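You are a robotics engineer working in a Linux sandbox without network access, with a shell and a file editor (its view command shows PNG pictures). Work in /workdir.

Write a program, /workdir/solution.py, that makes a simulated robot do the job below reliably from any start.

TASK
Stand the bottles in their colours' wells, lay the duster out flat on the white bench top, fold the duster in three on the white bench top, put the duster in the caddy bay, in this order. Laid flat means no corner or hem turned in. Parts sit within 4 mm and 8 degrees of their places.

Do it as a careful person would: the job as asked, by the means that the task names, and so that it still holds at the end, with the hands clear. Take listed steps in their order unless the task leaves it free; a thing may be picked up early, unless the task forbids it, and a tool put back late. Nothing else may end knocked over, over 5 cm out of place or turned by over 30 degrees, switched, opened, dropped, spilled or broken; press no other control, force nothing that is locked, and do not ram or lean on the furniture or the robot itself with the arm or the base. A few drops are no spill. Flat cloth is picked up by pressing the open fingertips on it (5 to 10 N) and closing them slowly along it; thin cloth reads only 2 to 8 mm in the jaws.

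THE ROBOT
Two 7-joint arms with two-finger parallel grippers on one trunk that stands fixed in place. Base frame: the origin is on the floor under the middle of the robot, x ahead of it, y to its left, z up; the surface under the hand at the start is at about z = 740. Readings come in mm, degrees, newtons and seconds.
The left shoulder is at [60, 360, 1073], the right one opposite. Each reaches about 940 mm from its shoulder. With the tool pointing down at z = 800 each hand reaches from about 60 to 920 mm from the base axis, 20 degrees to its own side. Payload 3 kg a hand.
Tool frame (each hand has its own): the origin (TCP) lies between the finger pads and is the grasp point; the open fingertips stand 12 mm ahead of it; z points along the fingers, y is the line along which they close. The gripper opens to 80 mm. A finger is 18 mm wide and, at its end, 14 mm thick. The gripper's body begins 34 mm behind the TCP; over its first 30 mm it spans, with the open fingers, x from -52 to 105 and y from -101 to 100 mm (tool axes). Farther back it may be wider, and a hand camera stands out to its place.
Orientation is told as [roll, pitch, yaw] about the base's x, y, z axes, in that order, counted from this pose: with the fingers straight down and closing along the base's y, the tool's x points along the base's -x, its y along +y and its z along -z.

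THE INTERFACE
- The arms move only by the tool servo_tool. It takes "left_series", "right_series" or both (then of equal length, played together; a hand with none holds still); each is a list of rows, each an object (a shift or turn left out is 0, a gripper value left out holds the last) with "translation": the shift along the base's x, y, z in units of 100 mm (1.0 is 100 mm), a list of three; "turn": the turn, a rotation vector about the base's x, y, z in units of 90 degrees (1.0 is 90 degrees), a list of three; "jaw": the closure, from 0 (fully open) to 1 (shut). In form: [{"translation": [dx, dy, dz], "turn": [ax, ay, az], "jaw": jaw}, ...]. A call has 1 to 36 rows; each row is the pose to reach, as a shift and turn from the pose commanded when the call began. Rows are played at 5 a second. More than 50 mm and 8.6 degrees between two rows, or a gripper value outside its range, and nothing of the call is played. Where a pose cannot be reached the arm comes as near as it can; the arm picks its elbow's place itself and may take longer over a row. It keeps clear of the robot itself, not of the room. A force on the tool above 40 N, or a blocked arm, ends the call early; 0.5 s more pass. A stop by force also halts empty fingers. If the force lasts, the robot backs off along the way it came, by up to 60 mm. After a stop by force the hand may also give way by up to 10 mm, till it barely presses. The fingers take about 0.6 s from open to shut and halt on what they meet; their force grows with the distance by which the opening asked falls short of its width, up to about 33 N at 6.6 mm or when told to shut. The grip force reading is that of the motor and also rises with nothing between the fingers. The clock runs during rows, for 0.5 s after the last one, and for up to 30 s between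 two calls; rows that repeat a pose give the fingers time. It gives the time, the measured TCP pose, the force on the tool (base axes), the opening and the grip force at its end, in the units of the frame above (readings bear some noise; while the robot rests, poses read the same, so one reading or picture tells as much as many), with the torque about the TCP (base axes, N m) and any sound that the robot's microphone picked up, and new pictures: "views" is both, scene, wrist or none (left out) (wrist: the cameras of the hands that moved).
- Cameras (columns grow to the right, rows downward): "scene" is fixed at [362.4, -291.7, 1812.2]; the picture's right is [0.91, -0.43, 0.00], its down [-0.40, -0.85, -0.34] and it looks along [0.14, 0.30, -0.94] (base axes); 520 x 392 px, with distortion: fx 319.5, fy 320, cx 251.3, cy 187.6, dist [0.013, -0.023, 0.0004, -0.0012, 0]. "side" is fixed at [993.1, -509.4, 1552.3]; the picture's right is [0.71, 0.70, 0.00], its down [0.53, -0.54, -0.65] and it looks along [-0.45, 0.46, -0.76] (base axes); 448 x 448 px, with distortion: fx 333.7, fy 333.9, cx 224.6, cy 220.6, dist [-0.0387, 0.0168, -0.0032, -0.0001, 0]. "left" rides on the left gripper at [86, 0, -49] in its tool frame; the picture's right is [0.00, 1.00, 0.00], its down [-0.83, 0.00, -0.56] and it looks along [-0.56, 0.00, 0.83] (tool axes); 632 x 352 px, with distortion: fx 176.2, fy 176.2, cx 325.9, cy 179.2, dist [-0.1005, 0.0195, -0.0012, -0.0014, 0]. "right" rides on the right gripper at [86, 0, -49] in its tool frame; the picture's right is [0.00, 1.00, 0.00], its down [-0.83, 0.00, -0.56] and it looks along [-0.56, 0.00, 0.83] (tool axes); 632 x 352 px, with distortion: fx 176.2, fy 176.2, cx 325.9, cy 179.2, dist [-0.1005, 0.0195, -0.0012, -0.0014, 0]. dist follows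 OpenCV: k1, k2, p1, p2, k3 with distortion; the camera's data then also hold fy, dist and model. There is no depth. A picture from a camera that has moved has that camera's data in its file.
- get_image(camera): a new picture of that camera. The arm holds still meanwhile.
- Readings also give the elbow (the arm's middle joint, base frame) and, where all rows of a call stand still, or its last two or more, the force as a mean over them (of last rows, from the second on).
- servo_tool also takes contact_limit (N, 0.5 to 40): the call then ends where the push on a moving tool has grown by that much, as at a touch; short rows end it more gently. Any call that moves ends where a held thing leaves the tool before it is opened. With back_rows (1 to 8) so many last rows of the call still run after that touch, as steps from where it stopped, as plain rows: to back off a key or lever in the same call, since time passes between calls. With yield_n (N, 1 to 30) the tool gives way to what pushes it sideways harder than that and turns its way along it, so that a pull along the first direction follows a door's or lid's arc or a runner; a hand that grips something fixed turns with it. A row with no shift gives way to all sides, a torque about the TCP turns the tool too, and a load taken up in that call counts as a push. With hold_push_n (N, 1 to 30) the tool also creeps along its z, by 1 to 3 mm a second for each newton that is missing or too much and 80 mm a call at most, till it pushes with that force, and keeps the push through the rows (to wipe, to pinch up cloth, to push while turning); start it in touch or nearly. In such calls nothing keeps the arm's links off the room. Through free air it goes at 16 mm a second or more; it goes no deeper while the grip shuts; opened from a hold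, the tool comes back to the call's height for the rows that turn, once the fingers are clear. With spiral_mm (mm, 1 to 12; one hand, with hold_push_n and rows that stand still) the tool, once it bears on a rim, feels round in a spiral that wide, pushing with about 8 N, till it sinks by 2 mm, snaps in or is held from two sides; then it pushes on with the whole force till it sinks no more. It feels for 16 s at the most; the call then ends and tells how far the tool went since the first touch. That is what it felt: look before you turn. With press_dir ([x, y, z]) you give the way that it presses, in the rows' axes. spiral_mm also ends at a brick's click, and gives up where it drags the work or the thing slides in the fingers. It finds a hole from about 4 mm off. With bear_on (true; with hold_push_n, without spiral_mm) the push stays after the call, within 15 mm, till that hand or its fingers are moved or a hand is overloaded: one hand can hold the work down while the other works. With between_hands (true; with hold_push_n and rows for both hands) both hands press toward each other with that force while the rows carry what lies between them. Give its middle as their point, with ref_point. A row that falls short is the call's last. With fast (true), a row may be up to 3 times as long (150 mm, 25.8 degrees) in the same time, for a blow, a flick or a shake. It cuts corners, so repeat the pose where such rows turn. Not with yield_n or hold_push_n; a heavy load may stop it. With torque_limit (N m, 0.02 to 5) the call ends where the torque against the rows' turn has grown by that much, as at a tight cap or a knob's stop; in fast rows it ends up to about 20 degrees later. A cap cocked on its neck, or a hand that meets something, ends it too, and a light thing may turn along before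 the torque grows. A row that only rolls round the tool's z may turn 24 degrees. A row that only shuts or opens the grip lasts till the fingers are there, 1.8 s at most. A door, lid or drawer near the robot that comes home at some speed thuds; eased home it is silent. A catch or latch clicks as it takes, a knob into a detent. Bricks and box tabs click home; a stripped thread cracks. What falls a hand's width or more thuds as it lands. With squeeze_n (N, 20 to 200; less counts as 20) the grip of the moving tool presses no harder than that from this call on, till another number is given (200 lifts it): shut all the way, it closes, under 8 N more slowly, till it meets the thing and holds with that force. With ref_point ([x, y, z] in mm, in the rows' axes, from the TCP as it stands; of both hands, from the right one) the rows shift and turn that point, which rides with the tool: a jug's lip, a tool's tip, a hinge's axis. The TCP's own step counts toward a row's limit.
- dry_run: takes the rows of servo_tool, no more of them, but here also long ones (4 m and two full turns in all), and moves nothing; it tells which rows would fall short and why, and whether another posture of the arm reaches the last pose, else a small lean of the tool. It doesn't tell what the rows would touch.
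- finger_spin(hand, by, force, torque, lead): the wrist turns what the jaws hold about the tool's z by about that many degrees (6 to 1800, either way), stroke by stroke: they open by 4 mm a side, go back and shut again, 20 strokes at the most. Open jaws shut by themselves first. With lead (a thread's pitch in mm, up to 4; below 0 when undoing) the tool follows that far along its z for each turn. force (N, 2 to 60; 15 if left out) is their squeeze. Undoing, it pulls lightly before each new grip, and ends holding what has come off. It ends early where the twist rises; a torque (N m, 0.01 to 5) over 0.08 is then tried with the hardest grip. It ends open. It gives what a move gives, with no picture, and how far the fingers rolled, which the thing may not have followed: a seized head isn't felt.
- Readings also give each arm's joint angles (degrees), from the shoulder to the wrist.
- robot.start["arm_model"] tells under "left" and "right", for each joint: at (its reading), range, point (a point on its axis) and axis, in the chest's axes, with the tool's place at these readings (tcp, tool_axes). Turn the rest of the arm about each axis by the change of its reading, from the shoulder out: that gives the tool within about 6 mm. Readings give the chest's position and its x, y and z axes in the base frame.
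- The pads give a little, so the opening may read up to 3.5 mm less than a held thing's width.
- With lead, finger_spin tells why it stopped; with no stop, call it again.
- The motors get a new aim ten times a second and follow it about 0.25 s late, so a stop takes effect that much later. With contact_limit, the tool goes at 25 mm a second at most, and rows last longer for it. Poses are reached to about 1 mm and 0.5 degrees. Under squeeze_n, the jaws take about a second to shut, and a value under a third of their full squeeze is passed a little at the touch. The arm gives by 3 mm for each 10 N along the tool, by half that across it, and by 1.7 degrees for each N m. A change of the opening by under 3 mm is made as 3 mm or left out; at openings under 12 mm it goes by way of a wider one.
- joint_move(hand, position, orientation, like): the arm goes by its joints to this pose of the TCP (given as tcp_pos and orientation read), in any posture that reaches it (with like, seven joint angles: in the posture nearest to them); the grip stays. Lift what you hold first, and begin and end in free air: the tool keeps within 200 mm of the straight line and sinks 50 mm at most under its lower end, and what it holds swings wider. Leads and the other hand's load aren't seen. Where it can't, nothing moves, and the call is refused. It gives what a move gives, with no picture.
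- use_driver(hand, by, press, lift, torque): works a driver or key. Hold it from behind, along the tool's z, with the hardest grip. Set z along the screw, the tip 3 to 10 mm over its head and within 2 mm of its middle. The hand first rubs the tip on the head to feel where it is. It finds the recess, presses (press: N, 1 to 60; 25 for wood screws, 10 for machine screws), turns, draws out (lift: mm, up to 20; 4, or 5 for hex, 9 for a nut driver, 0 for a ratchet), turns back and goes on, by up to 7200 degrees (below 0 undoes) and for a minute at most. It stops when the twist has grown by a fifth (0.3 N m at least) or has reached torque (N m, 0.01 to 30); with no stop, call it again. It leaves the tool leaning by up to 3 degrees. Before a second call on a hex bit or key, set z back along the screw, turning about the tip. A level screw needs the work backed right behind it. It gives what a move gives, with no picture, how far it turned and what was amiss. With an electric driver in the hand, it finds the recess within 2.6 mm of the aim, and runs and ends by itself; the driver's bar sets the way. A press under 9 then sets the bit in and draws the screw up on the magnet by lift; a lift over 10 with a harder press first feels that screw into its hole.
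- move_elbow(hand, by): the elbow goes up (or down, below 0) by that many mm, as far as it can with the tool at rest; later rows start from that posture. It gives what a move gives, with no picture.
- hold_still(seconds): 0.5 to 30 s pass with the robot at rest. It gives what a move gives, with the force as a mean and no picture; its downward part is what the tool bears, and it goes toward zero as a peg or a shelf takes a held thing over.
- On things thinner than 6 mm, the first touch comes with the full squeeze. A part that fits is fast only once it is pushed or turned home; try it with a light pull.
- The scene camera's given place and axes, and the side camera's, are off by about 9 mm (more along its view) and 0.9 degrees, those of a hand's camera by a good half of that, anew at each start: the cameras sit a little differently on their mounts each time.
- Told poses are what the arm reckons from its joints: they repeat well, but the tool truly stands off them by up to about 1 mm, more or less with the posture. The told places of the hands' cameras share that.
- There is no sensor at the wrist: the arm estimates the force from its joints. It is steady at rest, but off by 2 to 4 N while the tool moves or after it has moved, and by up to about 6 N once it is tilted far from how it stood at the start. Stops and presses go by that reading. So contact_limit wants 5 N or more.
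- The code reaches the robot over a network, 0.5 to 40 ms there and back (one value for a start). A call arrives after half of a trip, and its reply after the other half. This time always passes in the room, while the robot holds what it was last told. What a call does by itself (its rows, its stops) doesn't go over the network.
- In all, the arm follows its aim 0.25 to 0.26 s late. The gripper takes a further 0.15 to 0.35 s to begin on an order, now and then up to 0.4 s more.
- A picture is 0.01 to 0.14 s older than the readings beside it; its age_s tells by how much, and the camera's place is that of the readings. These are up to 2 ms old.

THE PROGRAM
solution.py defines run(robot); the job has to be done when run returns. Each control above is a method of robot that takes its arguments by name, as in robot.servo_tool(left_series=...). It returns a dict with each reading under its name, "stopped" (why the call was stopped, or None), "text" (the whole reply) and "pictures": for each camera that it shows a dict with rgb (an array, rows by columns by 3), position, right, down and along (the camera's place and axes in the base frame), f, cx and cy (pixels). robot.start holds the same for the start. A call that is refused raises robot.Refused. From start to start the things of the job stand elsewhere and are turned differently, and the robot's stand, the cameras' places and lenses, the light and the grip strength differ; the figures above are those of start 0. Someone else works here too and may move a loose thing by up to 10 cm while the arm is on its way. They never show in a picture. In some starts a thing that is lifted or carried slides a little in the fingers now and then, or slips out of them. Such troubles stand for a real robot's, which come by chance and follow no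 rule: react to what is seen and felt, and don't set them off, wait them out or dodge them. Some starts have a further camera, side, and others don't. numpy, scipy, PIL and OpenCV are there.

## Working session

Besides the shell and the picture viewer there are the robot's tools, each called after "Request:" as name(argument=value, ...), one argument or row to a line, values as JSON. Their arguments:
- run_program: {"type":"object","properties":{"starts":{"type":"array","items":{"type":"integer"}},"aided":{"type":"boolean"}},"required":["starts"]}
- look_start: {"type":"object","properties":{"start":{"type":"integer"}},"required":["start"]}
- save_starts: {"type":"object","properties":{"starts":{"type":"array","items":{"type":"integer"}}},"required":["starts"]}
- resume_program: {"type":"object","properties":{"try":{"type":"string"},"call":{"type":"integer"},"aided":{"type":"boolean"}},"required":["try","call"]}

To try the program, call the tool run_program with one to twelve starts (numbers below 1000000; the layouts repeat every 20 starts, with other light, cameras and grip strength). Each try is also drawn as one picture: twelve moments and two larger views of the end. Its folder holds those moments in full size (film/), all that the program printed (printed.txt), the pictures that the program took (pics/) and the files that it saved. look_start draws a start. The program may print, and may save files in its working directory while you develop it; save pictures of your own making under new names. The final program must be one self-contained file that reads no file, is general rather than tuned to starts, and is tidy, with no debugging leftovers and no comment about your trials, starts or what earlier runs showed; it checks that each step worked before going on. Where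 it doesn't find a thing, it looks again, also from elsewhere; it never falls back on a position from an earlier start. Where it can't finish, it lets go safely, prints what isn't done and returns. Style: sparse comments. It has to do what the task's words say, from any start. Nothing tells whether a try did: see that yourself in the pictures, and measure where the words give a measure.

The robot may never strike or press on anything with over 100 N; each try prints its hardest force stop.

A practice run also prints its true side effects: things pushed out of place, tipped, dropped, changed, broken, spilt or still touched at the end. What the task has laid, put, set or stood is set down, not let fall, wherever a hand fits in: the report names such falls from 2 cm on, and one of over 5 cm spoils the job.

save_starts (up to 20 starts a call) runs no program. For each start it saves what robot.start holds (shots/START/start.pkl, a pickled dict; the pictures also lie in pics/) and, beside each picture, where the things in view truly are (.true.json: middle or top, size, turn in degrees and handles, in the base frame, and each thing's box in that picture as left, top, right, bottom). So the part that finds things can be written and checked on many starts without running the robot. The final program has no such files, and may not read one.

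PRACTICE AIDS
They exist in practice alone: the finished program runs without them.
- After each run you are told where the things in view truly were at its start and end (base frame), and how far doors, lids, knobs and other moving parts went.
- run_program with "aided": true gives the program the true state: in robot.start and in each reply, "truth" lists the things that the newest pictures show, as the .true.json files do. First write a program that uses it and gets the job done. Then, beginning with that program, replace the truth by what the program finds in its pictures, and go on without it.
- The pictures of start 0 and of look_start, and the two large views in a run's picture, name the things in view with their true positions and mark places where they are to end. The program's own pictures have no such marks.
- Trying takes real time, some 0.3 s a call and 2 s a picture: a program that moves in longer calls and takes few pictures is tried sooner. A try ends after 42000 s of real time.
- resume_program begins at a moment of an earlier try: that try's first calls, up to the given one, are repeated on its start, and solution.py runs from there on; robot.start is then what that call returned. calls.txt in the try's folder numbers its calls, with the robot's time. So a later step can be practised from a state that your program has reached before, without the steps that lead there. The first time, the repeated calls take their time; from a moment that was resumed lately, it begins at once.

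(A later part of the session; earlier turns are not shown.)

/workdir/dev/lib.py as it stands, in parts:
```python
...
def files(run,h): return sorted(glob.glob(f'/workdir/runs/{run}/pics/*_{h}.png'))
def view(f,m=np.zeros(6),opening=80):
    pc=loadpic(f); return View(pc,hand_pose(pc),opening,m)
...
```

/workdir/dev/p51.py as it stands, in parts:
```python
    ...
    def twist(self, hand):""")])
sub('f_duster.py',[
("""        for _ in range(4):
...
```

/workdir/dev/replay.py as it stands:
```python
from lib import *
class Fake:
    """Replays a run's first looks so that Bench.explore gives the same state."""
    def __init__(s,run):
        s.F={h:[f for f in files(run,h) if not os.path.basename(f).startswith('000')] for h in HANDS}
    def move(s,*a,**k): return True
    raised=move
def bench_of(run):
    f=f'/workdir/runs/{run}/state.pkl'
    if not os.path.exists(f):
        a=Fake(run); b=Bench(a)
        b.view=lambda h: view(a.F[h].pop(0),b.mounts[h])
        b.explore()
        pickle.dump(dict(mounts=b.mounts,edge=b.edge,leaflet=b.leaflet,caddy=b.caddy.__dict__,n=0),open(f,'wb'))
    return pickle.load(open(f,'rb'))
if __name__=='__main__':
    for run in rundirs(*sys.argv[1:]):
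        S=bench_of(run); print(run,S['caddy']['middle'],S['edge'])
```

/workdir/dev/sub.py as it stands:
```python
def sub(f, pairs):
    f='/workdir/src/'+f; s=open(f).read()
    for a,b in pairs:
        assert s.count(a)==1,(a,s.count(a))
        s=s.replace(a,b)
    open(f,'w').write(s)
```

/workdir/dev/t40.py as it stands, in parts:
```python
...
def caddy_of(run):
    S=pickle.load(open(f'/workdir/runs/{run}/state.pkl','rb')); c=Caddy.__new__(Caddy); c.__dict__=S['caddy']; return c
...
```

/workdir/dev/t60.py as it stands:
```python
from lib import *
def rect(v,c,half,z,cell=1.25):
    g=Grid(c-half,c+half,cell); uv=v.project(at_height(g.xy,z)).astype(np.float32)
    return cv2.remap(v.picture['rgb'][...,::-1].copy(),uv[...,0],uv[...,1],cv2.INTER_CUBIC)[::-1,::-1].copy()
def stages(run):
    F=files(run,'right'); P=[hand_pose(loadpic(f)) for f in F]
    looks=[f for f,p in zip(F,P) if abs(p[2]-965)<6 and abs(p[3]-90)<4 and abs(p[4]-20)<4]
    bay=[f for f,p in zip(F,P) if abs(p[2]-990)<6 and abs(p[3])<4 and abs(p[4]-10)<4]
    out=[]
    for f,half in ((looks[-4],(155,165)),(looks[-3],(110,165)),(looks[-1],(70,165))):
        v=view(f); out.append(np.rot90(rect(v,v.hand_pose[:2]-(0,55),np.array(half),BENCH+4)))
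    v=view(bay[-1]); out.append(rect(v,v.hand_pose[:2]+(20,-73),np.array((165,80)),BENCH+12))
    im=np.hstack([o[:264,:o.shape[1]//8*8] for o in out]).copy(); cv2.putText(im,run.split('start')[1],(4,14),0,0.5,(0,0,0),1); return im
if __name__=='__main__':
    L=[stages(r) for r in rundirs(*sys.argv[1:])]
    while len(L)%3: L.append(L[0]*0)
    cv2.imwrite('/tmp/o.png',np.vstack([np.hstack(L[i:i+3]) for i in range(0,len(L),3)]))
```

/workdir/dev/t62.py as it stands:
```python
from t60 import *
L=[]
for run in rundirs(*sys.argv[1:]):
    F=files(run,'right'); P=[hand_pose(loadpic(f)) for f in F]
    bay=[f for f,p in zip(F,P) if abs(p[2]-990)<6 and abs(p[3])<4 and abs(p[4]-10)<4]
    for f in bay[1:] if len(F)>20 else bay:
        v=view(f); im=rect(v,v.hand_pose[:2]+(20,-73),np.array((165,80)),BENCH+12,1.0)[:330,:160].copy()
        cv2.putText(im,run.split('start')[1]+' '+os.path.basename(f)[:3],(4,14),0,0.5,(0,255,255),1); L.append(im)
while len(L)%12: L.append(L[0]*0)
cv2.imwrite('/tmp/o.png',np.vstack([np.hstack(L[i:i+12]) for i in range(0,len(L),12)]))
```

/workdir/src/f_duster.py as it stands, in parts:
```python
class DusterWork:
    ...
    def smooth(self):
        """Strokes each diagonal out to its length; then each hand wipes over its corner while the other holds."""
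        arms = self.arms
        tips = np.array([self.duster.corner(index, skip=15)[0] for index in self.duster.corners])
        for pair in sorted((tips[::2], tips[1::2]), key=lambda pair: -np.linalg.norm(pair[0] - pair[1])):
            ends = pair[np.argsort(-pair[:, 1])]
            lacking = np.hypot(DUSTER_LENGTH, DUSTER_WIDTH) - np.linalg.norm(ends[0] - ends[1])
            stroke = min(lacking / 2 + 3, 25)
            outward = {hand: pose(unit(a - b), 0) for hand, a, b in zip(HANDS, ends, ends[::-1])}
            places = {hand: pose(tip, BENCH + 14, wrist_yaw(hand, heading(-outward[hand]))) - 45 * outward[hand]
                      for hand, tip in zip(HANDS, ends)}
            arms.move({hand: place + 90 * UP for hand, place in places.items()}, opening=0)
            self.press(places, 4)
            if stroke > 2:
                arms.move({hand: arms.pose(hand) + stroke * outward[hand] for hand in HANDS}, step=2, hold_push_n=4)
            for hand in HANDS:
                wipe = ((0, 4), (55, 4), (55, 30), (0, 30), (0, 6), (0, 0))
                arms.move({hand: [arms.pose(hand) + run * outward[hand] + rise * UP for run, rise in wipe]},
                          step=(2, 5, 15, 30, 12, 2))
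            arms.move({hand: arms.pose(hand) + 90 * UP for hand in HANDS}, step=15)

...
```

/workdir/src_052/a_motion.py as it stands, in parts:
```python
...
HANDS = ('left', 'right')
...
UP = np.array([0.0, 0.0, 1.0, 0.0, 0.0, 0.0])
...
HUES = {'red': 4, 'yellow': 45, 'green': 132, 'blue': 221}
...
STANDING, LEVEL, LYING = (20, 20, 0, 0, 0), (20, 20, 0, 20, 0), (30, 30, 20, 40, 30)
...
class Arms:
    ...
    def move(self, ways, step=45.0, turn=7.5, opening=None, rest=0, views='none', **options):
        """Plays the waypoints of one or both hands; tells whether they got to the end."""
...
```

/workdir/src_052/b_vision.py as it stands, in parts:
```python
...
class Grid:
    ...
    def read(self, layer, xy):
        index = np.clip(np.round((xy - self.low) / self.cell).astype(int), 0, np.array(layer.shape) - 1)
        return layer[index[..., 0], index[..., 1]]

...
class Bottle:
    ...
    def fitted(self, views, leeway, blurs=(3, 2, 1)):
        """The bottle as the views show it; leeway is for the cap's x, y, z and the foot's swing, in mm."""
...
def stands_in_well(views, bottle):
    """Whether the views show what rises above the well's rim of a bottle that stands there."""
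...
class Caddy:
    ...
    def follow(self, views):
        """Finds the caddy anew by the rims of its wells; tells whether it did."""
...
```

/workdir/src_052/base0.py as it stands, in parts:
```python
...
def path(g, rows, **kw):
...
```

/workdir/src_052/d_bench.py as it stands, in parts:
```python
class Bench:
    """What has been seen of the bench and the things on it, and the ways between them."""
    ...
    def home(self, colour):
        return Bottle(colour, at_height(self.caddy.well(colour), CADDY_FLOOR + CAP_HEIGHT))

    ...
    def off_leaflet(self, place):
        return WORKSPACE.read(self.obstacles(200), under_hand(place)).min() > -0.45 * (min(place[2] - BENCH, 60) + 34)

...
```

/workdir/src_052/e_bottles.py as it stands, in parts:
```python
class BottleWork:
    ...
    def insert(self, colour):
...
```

```bash
cd /workdir && python - <<'E'
import sys
sys.path.insert(0,'dev')
from sub import sub
sub('f_duster.py',[
("""                      for hand, tip in zip(HANDS, ends)}
            arms.move({hand: place + 90 * UP""","""                      for hand, tip in zip(HANDS, ends)}
            for hand, place in places.items():
                if not self.bench.off_leaflet(place + (stroke + 55) * outward[hand]):
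                    place[3] = 0
            arms.move({hand: place + 90 * UP"""),
])
E
./build.sh
```

```text
1638 solution.py
```

Request:
run_program(
  starts=[152,153,154,155,156,157,158,159,162,163,171,178],
)

```text
start 152: the program ran to its end; ended at 483 s after 187 calls; force stops 0; side effects: none; picture: runs/059_start152/film.png
truly, at the start (base frame, mm): glass cleaner bottle middle [539.0, 233.0, 818.0], turned 73.0 degrees; bath cleaner bottle middle [606.0, 44.0, 818.0], turned 46.0 degrees; wood polish bottle middle [375.0, 305.0, 818.0], turned 122.0 degrees; air freshener bottle middle [736.0, 241.0, 818.0], turned -145.0 degrees; duster middle [506.0, -7.0, 756.0], its own corners [[508.0, 12.0, 742.0], [612.0, -66.0, 745.0], [427.0, -116.0, 742.0], [422.0, 40.0, 751.0]], 44% lying open; white bench top top [695.0, -150.0, 740.0], turned -90.0 degrees; caddy bay top [525.0, -413.0, 744.0], turned -90.0 degrees; caddy middle [525.0, -450.0, 767.0], turned -90.0 degrees
truly, at the end (base frame, mm): glass cleaner bottle middle [641.0, -524.0, 822.0], turned 74.0 degrees; bath cleaner bottle middle [563.0, -524.0, 822.0], turned 46.0 degrees; wood polish bottle middle [487.0, -523.0, 822.0], turned 120.0 degrees; air freshener bottle middle [408.0, -524.0, 822.0], turned -146.0 degrees; duster middle [521.0, -415.0, 752.0], its own corners [[669.0, -398.0, 756.0], [642.0, -440.0, 762.0], [385.0, -434.0, 765.0], [407.0, -362.0, 760.0]], 37% lying open; white bench top top [695.0, -150.0, 740.0], turned -90.0 degrees; caddy bay top [525.0, -413.0, 744.0], turned -90.0 degrees; caddy middle [525.0, -450.0, 767.0], turned -90.0 degrees

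start 153: the program ran to its end; ended at 630 s after 280 calls; force stops 0; side effects: none; picture: runs/059_start153/film.png
truly, at the start (base frame, mm): glass cleaner bottle middle [394.0, 397.0, 818.0], turned 15.0 degrees; bath cleaner bottle middle [486.0, 406.0, 818.0], turned 85.0 degrees; wood polish bottle middle [738.0, 207.0, 818.0], turned -18.0 degrees; air freshener bottle middle [596.0, 270.0, 818.0], turned -74.0 degrees; duster middle [362.0, 47.0, 755.0], its own corners [[392.0, 46.0, 743.0], [452.0, -39.0, 744.0], [336.0, -47.0, 742.0], [262.0, 98.0, 751.0]], 44% lying open; white bench top top [595.0, -100.0, 740.0], turned -90.0 degrees; caddy bay top [425.0, -363.0, 744.0], turned -90.0 degrees; caddy leaflet middle [738.0, -209.0, 873.0], turned -82.0 degrees; caddy middle [425.0, -400.0, 767.0], turned -90.0 degrees
truly, at the end (base frame, mm): glass cleaner bottle middle [541.0, -475.0, 822.0], turned 11.0 degrees; bath cleaner bottle middle [463.0, -473.0, 822.0], turned 81.0 degrees; wood polish bottle middle [386.0, -473.0, 822.0], turned -9.0 degrees; air freshener bottle middle [309.0, -474.0, 822.0], turned -75.0 degrees; duster middle [424.0, -361.0, 753.0], its own corners [[557.0, -330.0, 772.0], [555.0, -381.0, 761.0], [296.0, -389.0, 762.0], [297.0, -326.0, 761.0]], 34% lying open; white bench top top [595.0, -100.0, 740.0], turned -90.0 degrees; caddy bay top [425.0, -363.0, 744.0], turned -90.0 degrees; caddy middle [425.0, -400.0, 767.0], turned -90.0 degrees

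start 154: the program ran to its end; ended at 557 s after 237 calls; force stops 0; side effects: none; picture: runs/059_start154/film.png
truly, at the start (base frame, mm): glass cleaner bottle middle [567.0, 468.0, 818.0], turned 15.0 degrees; bath cleaner bottle middle [678.0, 294.0, 818.0], turned 91.0 degrees; wood polish bottle middle [825.0, 349.0, 818.0], turned 26.0 degrees; air freshener bottle middle [443.0, 403.0, 818.0], turned 13.0 degrees; duster middle [450.0, 167.0, 757.0], its own corners [[473.0, 179.0, 743.0], [548.0, 95.0, 742.0], [421.0, 68.0, 745.0], [361.0, 220.0, 748.0]], 41% lying open; white bench top top [695.0, 0.0, 740.0], turned -90.0 degrees; caddy bay top [525.0, -263.0, 744.0], turned -90.0 degrees; caddy leaflet middle [899.0, 49.0, 873.0], turned -104.0 degrees; caddy middle [525.0, -300.0, 767.0], turned -90.0 degrees
truly, at the end (base frame, mm): glass cleaner bottle middle [640.0, -374.0, 822.0], turned 9.0 degrees; bath cleaner bottle middle [562.0, -373.0, 822.0], turned 93.0 degrees; wood polish bottle middle [487.0, -374.0, 822.0], turned 27.0 degrees; air freshener bottle middle [409.0, -374.0, 822.0], turned 9.0 degrees; duster middle [528.0, -262.0, 752.0], its own corners [[652.0, -273.0, 751.0], [433.0, -264.0, 763.0], [414.0, -217.0, 749.0], [644.0, -239.0, 773.0]], 34% lying open; white bench top top [695.0, 0.0, 740.0], turned -90.0 degrees; caddy bay top [525.0, -262.0, 744.0], turned -90.0 degrees; caddy middle [525.0, -300.0, 767.0], turned -90.0 degrees

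start 155: the program ran to its end; ended at 499 s after 215 calls; force stops 0; side effects: none; picture: runs/059_start155/film.png
truly, at the start (base frame, mm): glass cleaner bottle middle [630.0, 417.0, 818.0], turned -8.0 degrees; bath cleaner bottle middle [709.0, 202.0, 818.0], turned 172.0 degrees; wood polish bottle middle [492.0, 295.0, 818.0], turned -65.0 degrees; air freshener bottle middle [401.0, 354.0, 818.0], turned -165.0 degrees; duster middle [420.0, 162.0, 755.0], its own corners [[451.0, 169.0, 742.0], [526.0, 97.0, 742.0], [404.0, 49.0, 743.0], [309.0, 189.0, 748.0]], 46% lying open; white bench top top [645.0, -50.0, 740.0], turned -90.0 degrees; caddy bay top [475.0, -313.0, 744.0], turned -90.0 degrees; caddy leaflet middle [837.0, -136.0, 873.0], turned -100.0 degrees; caddy middle [475.0, -350.0, 767.0], turned -90.0 degrees
truly, at the end (base frame, mm): glass cleaner bottle middle [591.0, -423.0, 822.0], turned -9.0 degrees; bath cleaner bottle middle [513.0, -423.0, 822.0], turned 171.0 degrees; wood polish bottle middle [436.0, -424.0, 822.0], turned -63.0 degrees; air freshener bottle middle [358.0, -424.0, 822.0], turned -170.0 degrees; duster middle [477.0, -312.0, 752.0], its own corners [[610.0, -292.0, 766.0], [603.0, -345.0, 761.0], [346.0, -323.0, 757.0], [354.0, -282.0, 769.0]], 38% lying open; white bench top top [645.0, -50.0, 740.0], turned -90.0 degrees; caddy bay top [475.0, -313.0, 744.0], turned -90.0 degrees; caddy middle [475.0, -350.0, 767.0], turned -90.0 degrees

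start 156: the program ran to its end; ended at 550 s after 226 calls; force stops 0; side effects: none; picture: runs/059_start156/film.png
truly, at the start (base frame, mm): glass cleaner bottle middle [380.0, 334.0, 818.0], turned -148.0 degrees; bath cleaner bottle middle [619.0, 225.0, 818.0], turned 110.0 degrees; wood polish bottle middle [470.0, 312.0, 818.0], turned -44.0 degrees; air freshener bottle middle [874.0, 231.0, 818.0], turned 177.0 degrees; duster middle [454.0, 60.0, 755.0], its own corners [[477.0, 62.0, 742.0], [545.0, -25.0, 742.0], [403.0, -46.0, 755.0], [353.0, 121.0, 748.0]], 45% lying open; white bench top top [695.0, -100.0, 740.0], turned -90.0 degrees; caddy bay top [525.0, -363.0, 744.0], turned -90.0 degrees; caddy middle [525.0, -400.0, 767.0], turned -90.0 degrees; caddy leaflet middle [899.0, -192.0, 873.0], turned -75.0 degrees
truly, at the end (base frame, mm): glass cleaner bottle middle [642.0, -474.0, 822.0], turned -152.0 degrees; bath cleaner bottle middle [564.0, -474.0, 822.0], turned 112.0 degrees; wood polish bottle middle [487.0, -473.0, 822.0], turned -45.0 degrees; air freshener bottle middle [410.0, -474.0, 822.0], turned 177.0 degrees; duster middle [524.0, -364.0, 751.0], its own corners [[661.0, -321.0, 758.0], [655.0, -391.0, 754.0], [393.0, -387.0, 754.0], [399.0, -320.0, 755.0]], 38% lying open; white bench top top [695.0, -100.0, 740.0], turned -90.0 degrees; caddy bay top [525.0, -363.0, 744.0], turned -90.0 degrees; caddy middle [525.0, -400.0, 767.0], turned -90.0 degrees

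start 157: the program ran to its end; ended at 573 s after 248 calls; force stops 0; side effects: none; picture: runs/059_start157/film.png
truly, at the start (base frame, mm): glass cleaner bottle middle [484.0, 456.0, 818.0], turned -68.0 degrees; bath cleaner bottle middle [737.0, 263.0, 818.0], turned 115.0 degrees; wood polish bottle middle [624.0, 287.0, 818.0], turned 175.0 degrees; air freshener bottle middle [715.0, 359.0, 818.0], turned -178.0 degrees; duster middle [522.0, 130.0, 756.0], its own corners [[556.0, 141.0, 742.0], [620.0, 51.0, 742.0], [473.0, 20.0, 763.0], [423.0, 191.0, 742.0]], 45% lying open; white bench top top [695.0, -50.0, 740.0], turned -90.0 degrees; caddy bay top [525.0, -313.0, 744.0], turned -90.0 degrees; caddy middle [525.0, -350.0, 767.0], turned -90.0 degrees; caddy leaflet middle [849.0, -167.0, 873.0], turned -97.0 degrees
truly, at the end (base frame, mm): glass cleaner bottle middle [640.0, -424.0, 822.0], turned -63.0 degrees; bath cleaner bottle middle [562.0, -423.0, 822.0], turned 117.0 degrees; wood polish bottle middle [486.0, -424.0, 822.0], turned 171.0 degrees; air freshener bottle middle [408.0, -424.0, 822.0], turned 172.0 degrees; duster middle [526.0, -311.0, 751.0], its own corners [[389.0, -341.0, 758.0], [404.0, -262.0, 762.0], [666.0, -279.0, 760.0], [654.0, -332.0, 751.0]], 36% lying open; white bench top top [695.0, -50.0, 740.0], turned -90.0 degrees; caddy bay top [525.0, -313.0, 744.0], turned -90.0 degrees; caddy middle [525.0, -350.0, 767.0], turned -90.0 degrees

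start 158: the program ran to its end; ended at 498 s after 202 calls; force stops 0; side effects: none; picture: runs/059_start158/film.png
truly, at the start (base frame, mm): glass cleaner bottle middle [457.0, 200.0, 818.0], turned -142.0 degrees; bath cleaner bottle middle [670.0, 401.0, 818.0], turned -149.0 degrees; wood polish bottle middle [527.0, 292.0, 818.0], turned 136.0 degrees; air freshener bottle middle [653.0, 237.0, 818.0], turned 63.0 degrees; duster middle [353.0, 86.0, 753.0], its own corners [[397.0, 83.0, 743.0], [440.0, -5.0, 742.0], [279.0, -34.0, 742.0], [263.0, 164.0, 742.0]], 52% lying open; white bench top top [595.0, -100.0, 740.0], turned -90.0 degrees; caddy bay top [425.0, -363.0, 744.0], turned -90.0 degrees; caddy leaflet middle [747.0, -106.0, 873.0], turned -104.0 degrees; caddy middle [425.0, -400.0, 767.0], turned -90.0 degrees
truly, at the end (base frame, mm): glass cleaner bottle middle [541.0, -474.0, 822.0], turned -141.0 degrees; bath cleaner bottle middle [462.0, -474.0, 822.0], turned -153.0 degrees; wood polish bottle middle [386.0, -473.0, 822.0], turned 135.0 degrees; air freshener bottle middle [308.0, -475.0, 822.0], turned 63.0 degrees; duster middle [422.0, -364.0, 752.0], its own corners [[565.0, -343.0, 760.0], [550.0, -393.0, 757.0], [293.0, -385.0, 752.0], [308.0, -312.0, 760.0]], 36% lying open; white bench top top [595.0, -100.0, 740.0], turned -90.0 degrees; caddy bay top [425.0, -363.0, 744.0], turned -90.0 degrees; caddy middle [425.0, -400.0, 767.0], turned -90.0 degrees

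start 159: the program ran to its end; ended at 439 s after 181 calls; force stops 0; side effects: none; picture: runs/059_start159/film.png
truly, at the start (base frame, mm): glass cleaner bottle middle [584.0, 275.0, 818.0], turned -162.0 degrees; bath cleaner bottle middle [512.0, 158.0, 818.0], turned -90.0 degrees; wood polish bottle middle [609.0, 152.0, 818.0], turned -92.0 degrees; air freshener bottle middle [385.0, 244.0, 818.0], turned -123.0 degrees; duster middle [388.0, 73.0, 756.0], its own corners [[420.0, 82.0, 742.0], [492.0, 2.0, 742.0], [363.0, -29.0, 750.0], [285.0, 121.0, 745.0]], 45% lying open; white bench top top [645.0, -100.0, 740.0], turned -90.0 degrees; caddy bay top [475.0, -363.0, 744.0], turned -90.0 degrees; caddy leaflet middle [794.0, -153.0, 873.0], turned -78.0 degrees; caddy middle [475.0, -400.0, 767.0], turned -90.0 degrees
truly, at the end (base frame, mm): glass cleaner bottle middle [591.0, -473.0, 822.0], turned -162.0 degrees; bath cleaner bottle middle [513.0, -472.0, 822.0], turned -90.0 degrees; wood polish bottle middle [436.0, -473.0, 822.0], turned -92.0 degrees; air freshener bottle middle [359.0, -474.0, 822.0], turned -124.0 degrees; duster middle [477.0, -362.0, 754.0], its own corners [[603.0, -340.0, 761.0], [606.0, -384.0, 762.0], [348.0, -388.0, 762.0], [354.0, -329.0, 772.0]], 33% lying open; white bench top top [645.0, -100.0, 740.0], turned -90.0 degrees; caddy bay top [475.0, -362.0, 744.0], turned -90.0 degrees; caddy middle [475.0, -400.0, 767.0], turned -90.0 degrees

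start 162: the program ran to its end; ended at 496 s after 206 calls; force stops 0; side effects: none; picture: runs/059_start162/film.png
truly, at the start (base frame, mm): glass cleaner bottle middle [462.0, 288.0, 818.0], turned -7.0 degrees; bath cleaner bottle middle [542.0, 171.0, 818.0], turned -104.0 degrees; wood polish bottle middle [417.0, 384.0, 818.0], turned 104.0 degrees; air freshener bottle middle [557.0, 301.0, 818.0], turned -166.0 degrees; duster middle [400.0, 155.0, 755.0], its own corners [[434.0, 161.0, 742.0], [492.0, 68.0, 742.0], [352.0, 41.0, 750.0], [299.0, 214.0, 749.0]], 48% lying open; white bench top top [595.0, -50.0, 740.0], turned -90.0 degrees; caddy bay top [425.0, -313.0, 744.0], turned -90.0 degrees; caddy leaflet middle [729.0, 11.0, 873.0], turned -87.0 degrees
truly, at the end (base frame, mm): glass cleaner bottle middle [541.0, -424.0, 822.0], turned -8.0 degrees; bath cleaner bottle middle [464.0, -424.0, 822.0], turned -104.0 degrees; wood polish bottle middle [386.0, -424.0, 822.0], turned 103.0 degrees; air freshener bottle middle [309.0, -424.0, 822.0], turned -166.0 degrees; duster middle [427.0, -311.0, 753.0], its own corners [[549.0, -328.0, 754.0], [323.0, -337.0, 757.0], [318.0, -268.0, 758.0], [535.0, -295.0, 777.0]], 34% lying open; white bench top top [595.0, -50.0, 740.0], turned -90.0 degrees; caddy bay top [425.0, -313.0, 744.0], turned -90.0 degrees; caddy middle [425.0, -350.0, 767.0], turned -90.0 degrees

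start 163: the program ran to its end; ended at 567 s after 242 calls; force stops 0; side effects: none; picture: runs/059_start163/film.png
truly, at the start (base frame, mm): glass cleaner bottle middle [556.0, 366.0, 818.0], turned 119.0 degrees; bath cleaner bottle middle [463.0, 292.0, 818.0], turned 82.0 degrees; wood polish bottle middle [276.0, 349.0, 818.0], turned 154.0 degrees; air freshener bottle middle [640.0, 155.0, 818.0], turned -7.0 degrees; duster middle [385.0, 106.0, 755.0], its own corners [[400.0, 152.0, 742.0], [493.0, 65.0, 742.0], [396.0, -5.0, 759.0], [280.0, 101.0, 750.0]], 41% lying open; white bench top top [595.0, -100.0, 740.0], turned -90.0 degrees; caddy bay top [425.0, -363.0, 744.0], turned -90.0 degrees; caddy leaflet middle [768.0, -122.0, 873.0], turned -101.0 degrees; caddy middle [425.0, -400.0, 767.0], turned -90.0 degrees
truly, at the end (base frame, mm): glass cleaner bottle middle [540.0, -473.0, 822.0], turned 117.0 degrees; bath cleaner bottle middle [464.0, -474.0, 822.0], turned 81.0 degrees; wood polish bottle middle [386.0, -474.0, 822.0], turned 153.0 degrees; air freshener bottle middle [309.0, -474.0, 822.0], turned -9.0 degrees; duster middle [425.0, -372.0, 753.0], its own corners [[559.0, -325.0, 750.0], [549.0, -366.0, 757.0], [298.0, -373.0, 759.0], [298.0, -320.0, 748.0]], 38% lying open; white bench top top [595.0, -100.0, 740.0], turned -90.0 degrees; caddy bay top [425.0, -363.0, 744.0], turned -90.0 degrees; caddy middle [425.0, -400.0, 767.0], turned -90.0 degrees

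start 171: the program ran to its end; ended at 498 s after 200 calls; force stops 0; side effects: none; picture: runs/059_start171/film.png
truly, at the start (base frame, mm): glass cleaner bottle middle [327.0, 363.0, 818.0], turned -76.0 degrees; bath cleaner bottle middle [502.0, 230.0, 818.0], turned 71.0 degrees; wood polish bottle middle [530.0, 332.0, 818.0], turned -161.0 degrees; air freshener bottle middle [447.0, 352.0, 818.0], turned -42.0 degrees; duster middle [334.0, 175.0, 754.0], its own corners [[361.0, 176.0, 742.0], [434.0, 99.0, 742.0], [267.0, 57.0, 742.0], [236.0, 226.0, 749.0]], 48% lying open; white bench top top [595.0, 0.0, 740.0], turned -90.0 degrees; caddy bay top [425.0, -263.0, 744.0], turned -90.0 degrees; caddy middle [425.0, -300.0, 767.0], turned -90.0 degrees; caddy leaflet middle [757.0, -30.0, 873.0], turned -102.0 degrees
truly, at the end (base frame, mm): glass cleaner bottle middle [541.0, -373.0, 822.0], turned -74.0 degrees; bath cleaner bottle middle [463.0, -373.0, 822.0], turned 72.0 degrees; wood polish bottle middle [386.0, -373.0, 822.0], turned -161.0 degrees; air freshener bottle middle [308.0, -374.0, 822.0], turned -41.0 degrees; duster middle [422.0, -263.0, 752.0], its own corners [[558.0, -232.0, 770.0], [553.0, -280.0, 763.0], [299.0, -288.0, 761.0], [296.0, -226.0, 754.0]], 34% lying open; white bench top top [595.0, 0.0, 740.0], turned -90.0 degrees; caddy bay top [425.0, -263.0, 744.0], turned -90.0 degrees; caddy middle [425.0, -300.0, 767.0], turned -90.0 degrees

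start 178: the program ran to its end; ended at 633 s after 253 calls; force stops 0; side effects: none; picture: runs/059_start178/film.png
truly, at the start (base frame, mm): glass cleaner bottle middle [457.0, 200.0, 818.0], turned -142.0 degrees; bath cleaner bottle middle [670.0, 401.0, 818.0], turned -149.0 degrees; wood polish bottle middle [527.0, 292.0, 818.0], turned 136.0 degrees; air freshener bottle middle [653.0, 237.0, 818.0], turned 63.0 degrees; duster middle [353.0, 86.0, 753.0], its own corners [[397.0, 83.0, 743.0], [440.0, -5.0, 742.0], [279.0, -34.0, 742.0], [263.0, 164.0, 742.0]], 52% lying open; white bench top top [595.0, -100.0, 740.0], turned -90.0 degrees; caddy bay top [425.0, -363.0, 744.0], turned -90.0 degrees; caddy leaflet middle [747.0, -106.0, 873.0], turned -104.0 degrees; caddy middle [425.0, -400.0, 767.0], turned -90.0 degrees
truly, at the end (base frame, mm): glass cleaner bottle middle [541.0, -473.0, 822.0], turned -142.0 degrees; bath cleaner bottle middle [464.0, -474.0, 822.0], turned -153.0 degrees; wood polish bottle middle [387.0, -472.0, 822.0], turned 135.0 degrees; air freshener bottle middle [309.0, -474.0, 822.0], turned 63.0 degrees; duster middle [423.0, -366.0, 753.0], its own corners [[565.0, -344.0, 766.0], [545.0, -373.0, 764.0], [291.0, -386.0, 765.0], [302.0, -320.0, 748.0]], 34% lying open; white bench top top [595.0, -100.0, 740.0], turned -90.0 degrees; caddy bay top [425.0, -363.0, 744.0], turned -90.0 degrees; caddy middle [425.0, -400.0, 767.0], turned -90.0 degrees
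```

```bash
cd /workdir/dev && cat ../runs/059_*/printed.txt; python t62.py 59 && cp /tmp/o.png /tmp/o2.png && python t60.py 59
```

```text
(no output)
```

View /tmp/o.png

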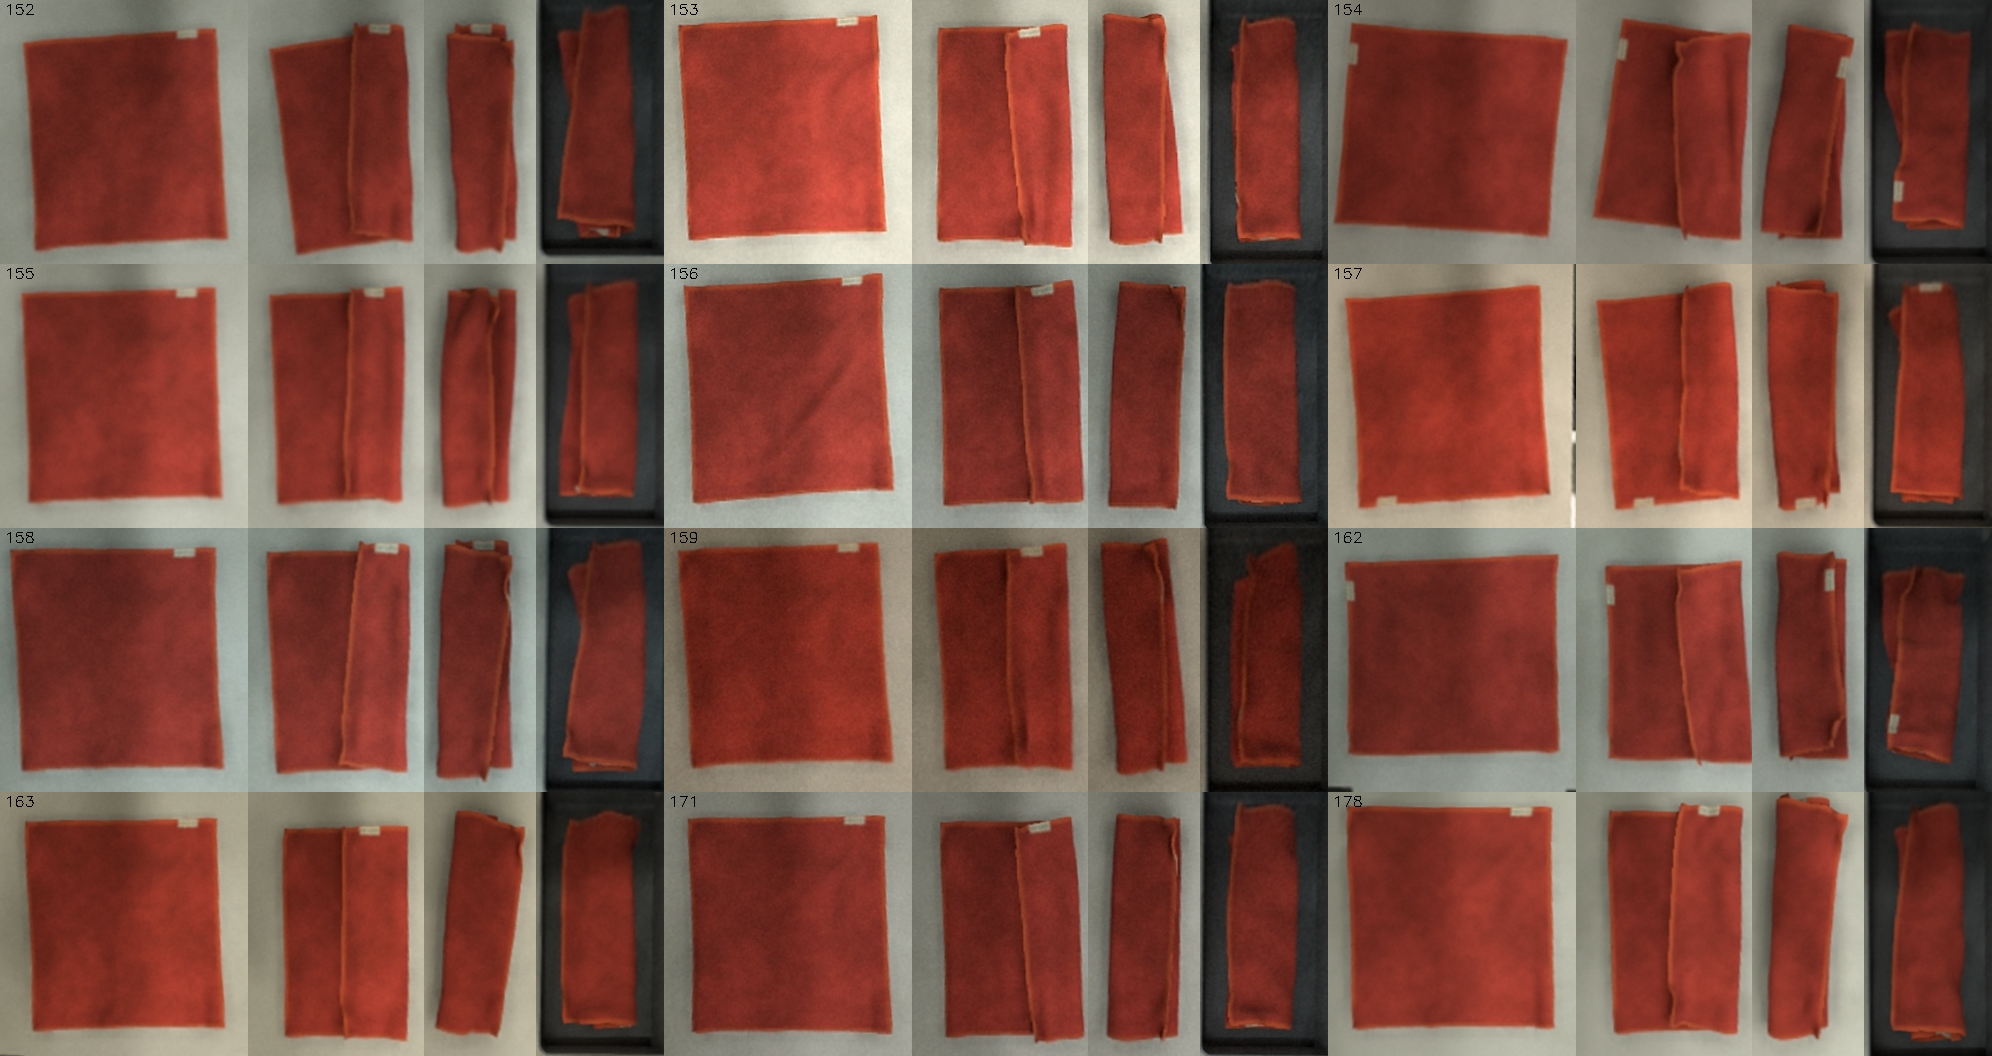

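View /tmp/o2.png

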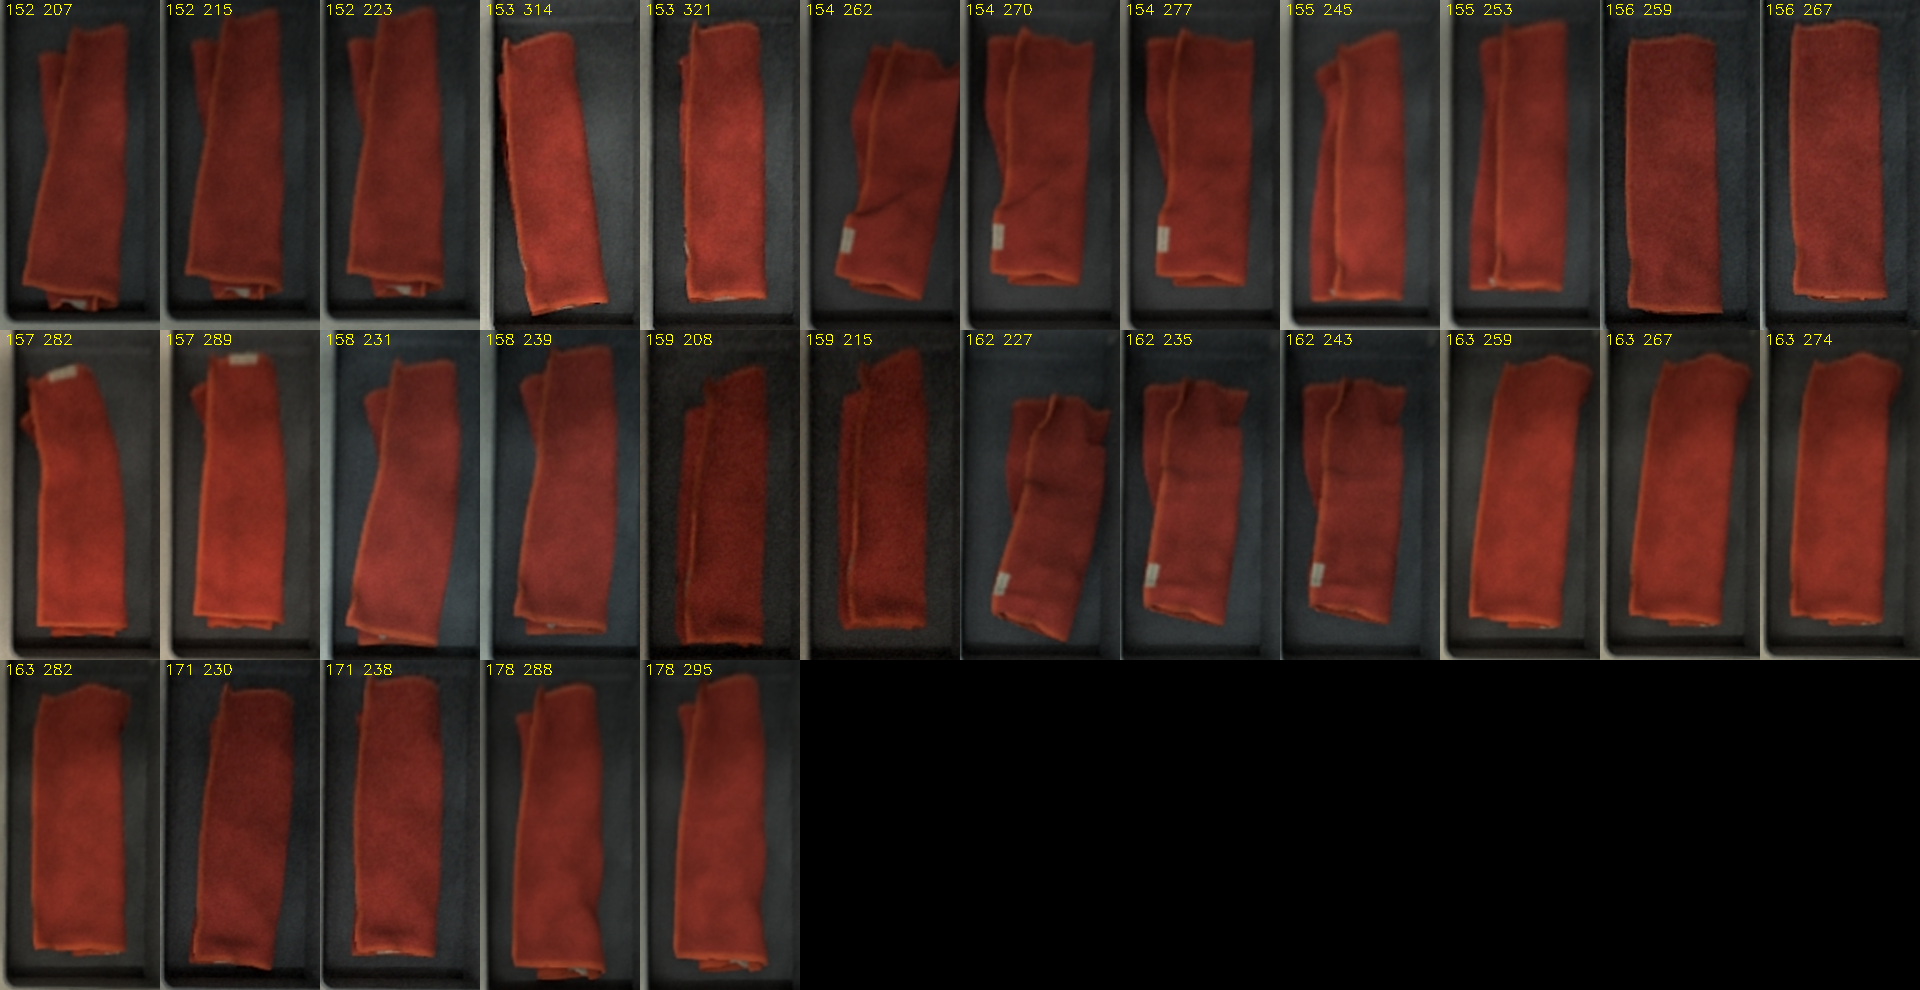

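```bash
cd /workdir && cat > dev/t67.py <<'E'
import re,glob,numpy as np
R=[]
for f in sorted(glob.glob('runs/04[3-9]_*/printed.txt')+glob.glob('runs/050_*/printed.txt')):
    s=open(f).read()
    for m in re.finditer(r'L\d+ (\d+)x(\d+) o=([\d.]+)/[\d.]+ c4 k\d+ b\d z\d+; flap (\d+) FOLD <-?\d+> L\d+ (\d+)x(\d+) o=([\d.]+)/([\d.]+) c\d k\d+ b\d z\d+; flap (\d+)',s):
        R.append([float(x) for x in m.groups()])
R=np.array(R); R=R[R[:,0]>266]
np.set_printoptions(precision=2,suppress=True,linewidth=150)
print(len(R),'L2 W2 o2 flap1 L3 W3 o3 true flap2'); print(R.mean(0)); print(R.std(0)); print(R.min(0)); print(R.max(0))
W2=R[:,2]*243
print(W2.mean(),W2.std())
for k in (5,8): print(k,np.polyfit(W2,R[:,k],1),np.corrcoef(W2,R[:,k])[0,1])
o=np.argsort(W2); print(np.c_[W2,R[:,3],R[:,6]*243,R[:,8]][o].astype(int).T)
E
python dev/t67.py
```

```text
35 L2 W2 o2 flap1 L3 W3 o3 true flap2
[278.49 169.     0.68  68.23 287.66  90.14   0.37   0.36  65.91]
[2.58 6.56 0.02 5.28 3.19 3.26 0.01 0.02 5.47]
[274.   160.     0.65  58.   282.    78.     0.31   0.31  56.  ]
[286.   186.     0.72  76.   296.    96.     0.39   0.38  79.  ]
165.23999999999998 5.260102117422648
5 [ 0.12 70.24] 0.1942589905672494
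8 [  0.82 -70.09] 0.7908924172543718
[[157 157 157 157 157 160 160 160 160 160 160 160 162 162 162 165 165 165 165 165 165 167 167 167 167 170 170 170 170 172 172 172 172 174 174]
 [ 74  76  73  73  73  74  71  75  71  76  73  75  68  73  70  68  68  69  67  70  69  67  68  68  67  65  64  63  64  60  60  59  61  58  58]
 [ 80  87  89  92  89  87  89  92  87  92  89  75  87  87  92  87  87  89  87  92  89  87  89  92  87  92  87  92  87  87  94  92  89  92  92]
 [ 65  60  59  56  57  63  61  60  66  57  60  66  68  59  62  70  68  69  67  61  66  69  69  67  69  70  68  68  72  79  68  70  79  69  70]]
```

```bash
cd /workdir && grep -n -A12 "^def stands_in_well" src/b_vision.py; cd dev; cat > t68.py <<'E'
from lib import *
from t40 import caddy_of
from replay import bench_of
for run in sum((rundirs(n) for n in sys.argv[1:]),[]):
    S=bench_of(run); V=[view(f,S['mounts']['right']) for f in files(run,'right')[-2:]]
    b=Bench(None); b.caddy=caddy_of(run); b.caddy.follow(V)
    F=[b.home(c).fitted(V,STANDING) for c in HUES]
    print(run[-3:],[int(stands_in_well(V,b.home(c))) for c in HUES],[round(float(f.quality),2) for f in F],[round(float(np.linalg.norm(f.cap-b.home(f.colour).cap)),1) for f in F])
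E
python t68.py 52 59
```

```text
276:def stands_in_well(views, bottle):
277-    """Whether the views show what rises above the well's rim of a bottle that stands there."""
278-    def without_rim(view):
279-        solids = [(rim_points(bottle.cap[:2], WELL_RADIUS + 4), 1)] + [(points, 0) for points, _ in bottle.solids(view)[1:]]
280-        rim = paint(view, solids, np.array([(0, 0), view.hidden.shape[::-1]]))
281-        return np.where(rim > 0.5, np.nan, view.colour(bottle.colour))
282-
283-    change, agreement = match(views, [without_rim(view) for view in views],
284-                              lambda view, x: bottle.changed(x).solids(view)[1:], (3, 3, 0, 0, 0), (2, 1))
285-    return agreement > 0.5 and np.linalg.norm(change) < 12
286-
287-
288-def standing_guesses(views, colour, grid):
140 [1, 1, 1, 0] [0.66, 0.67, 0.62, 0.57] [0.6, 1.2, 2.1, 1.0]
141 [1, 1, 1, 1] [0.68, 0.69, 0.7, 0.62] [0.6, 1.0, 1.9, 0.2]
142 [1, 1, 1, 0] [0.69, 0.68, 0.69, 0.62] [0.1, 0.6, 0.6, 0.6]
143 [1, 1, 1, 0] [0.67, 0.69, 0.69, 0.61] [0.3, 1.0, 1.9, 0.7]
144 [1, 1, 1, 0] [0.69, 0.7, 0.69, 0.64] [0.5, 0.3, 1.6, 1.1]
145 [1, 1, 1, 0] [0.68, 0.68, 0.66, 0.56] [0.3, 0.5, 2.1, 0.3]
146 [1, 1, 1, 0] [0.71, 0.69, 0.68, 0.59] [0.2, 0.2, 2.2, 0.9]
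147 [1, 1, 1, 0] [0.67, 0.68, 0.7, 0.64] [1.9, 0.6, 1.8, 0.1]
148 [1, 1, 1, 0] [0.67, 0.67, 0.69, 0.64] [0.2, 0.3, 1.6, 0.5]
149 [1, 1, 1, 0] [0.68, 0.67, 0.69, 0.62] [0.5, 0.9, 0.8, 0.7]
150 [1, 1, 1, 0] [0.69, 0.71, 0.7, 0.64] [0.4, 0.4, 1.0, 0.3]
151 [1, 1, 1, 0] [0.66, 0.65, 0.67, 0.59] [0.4, 0.9, 2.5, 0.4]
152 [1, 1, 1, 1] [0.66, 0.7, 0.69, 0.63] [0.8, 0.4, 1.2, 1.0]
153 [1, 1, 1, 0] [0.68, 0.69, 0.68, 0.59] [0.8, 0.1, 1.8, 1.0]
154 [1, 1, 1, 0] [0.67, 0.67, 0.68, 0.61] [0.9, 1.0, 1.5, 0.2]
155 [1, 1, 1, 0] [0.67, 0.67, 0.68, 0.6] [0.7, 1.3, 2.3, 0.8]
156 [1, 1, 1, 0] [0.69, 0.72, 0.7, 0.61] [0.8, 0.3, 0.5, 0.6]
157 [1, 1, 1, 0] [0.67, 0.67, 0.68, 0.62] [0.8, 1.4, 2.0, 0.5]
158 [1, 1, 1, 0] [0.66, 0.67, 0.66, 0.56] [1.4, 0.5, 2.6, 0.7]
159 [1, 1, 1, 0] [0.69, 0.67, 0.65, 0.57] [0.7, 1.4, 1.9, 0.8]
162 [1, 1, 1, 0] [0.67, 0.7, 0.68, 0.55] [0.6, 1.2, 1.4, 0.7]
163 [1, 1, 1, 0] [0.64, 0.65, 0.65, 0.57] [1.4, 0.9, 1.3, 1.3]
171 [1, 1, 1, 0] [0.67, 0.67, 0.68, 0.61] [0.5, 0.4, 2.3, 1.3]
178 [1, 1, 1, 0] [0.69, 0.69, 0.65, 0.58] [0.7, 0.3, 1.8, 0.6]
```

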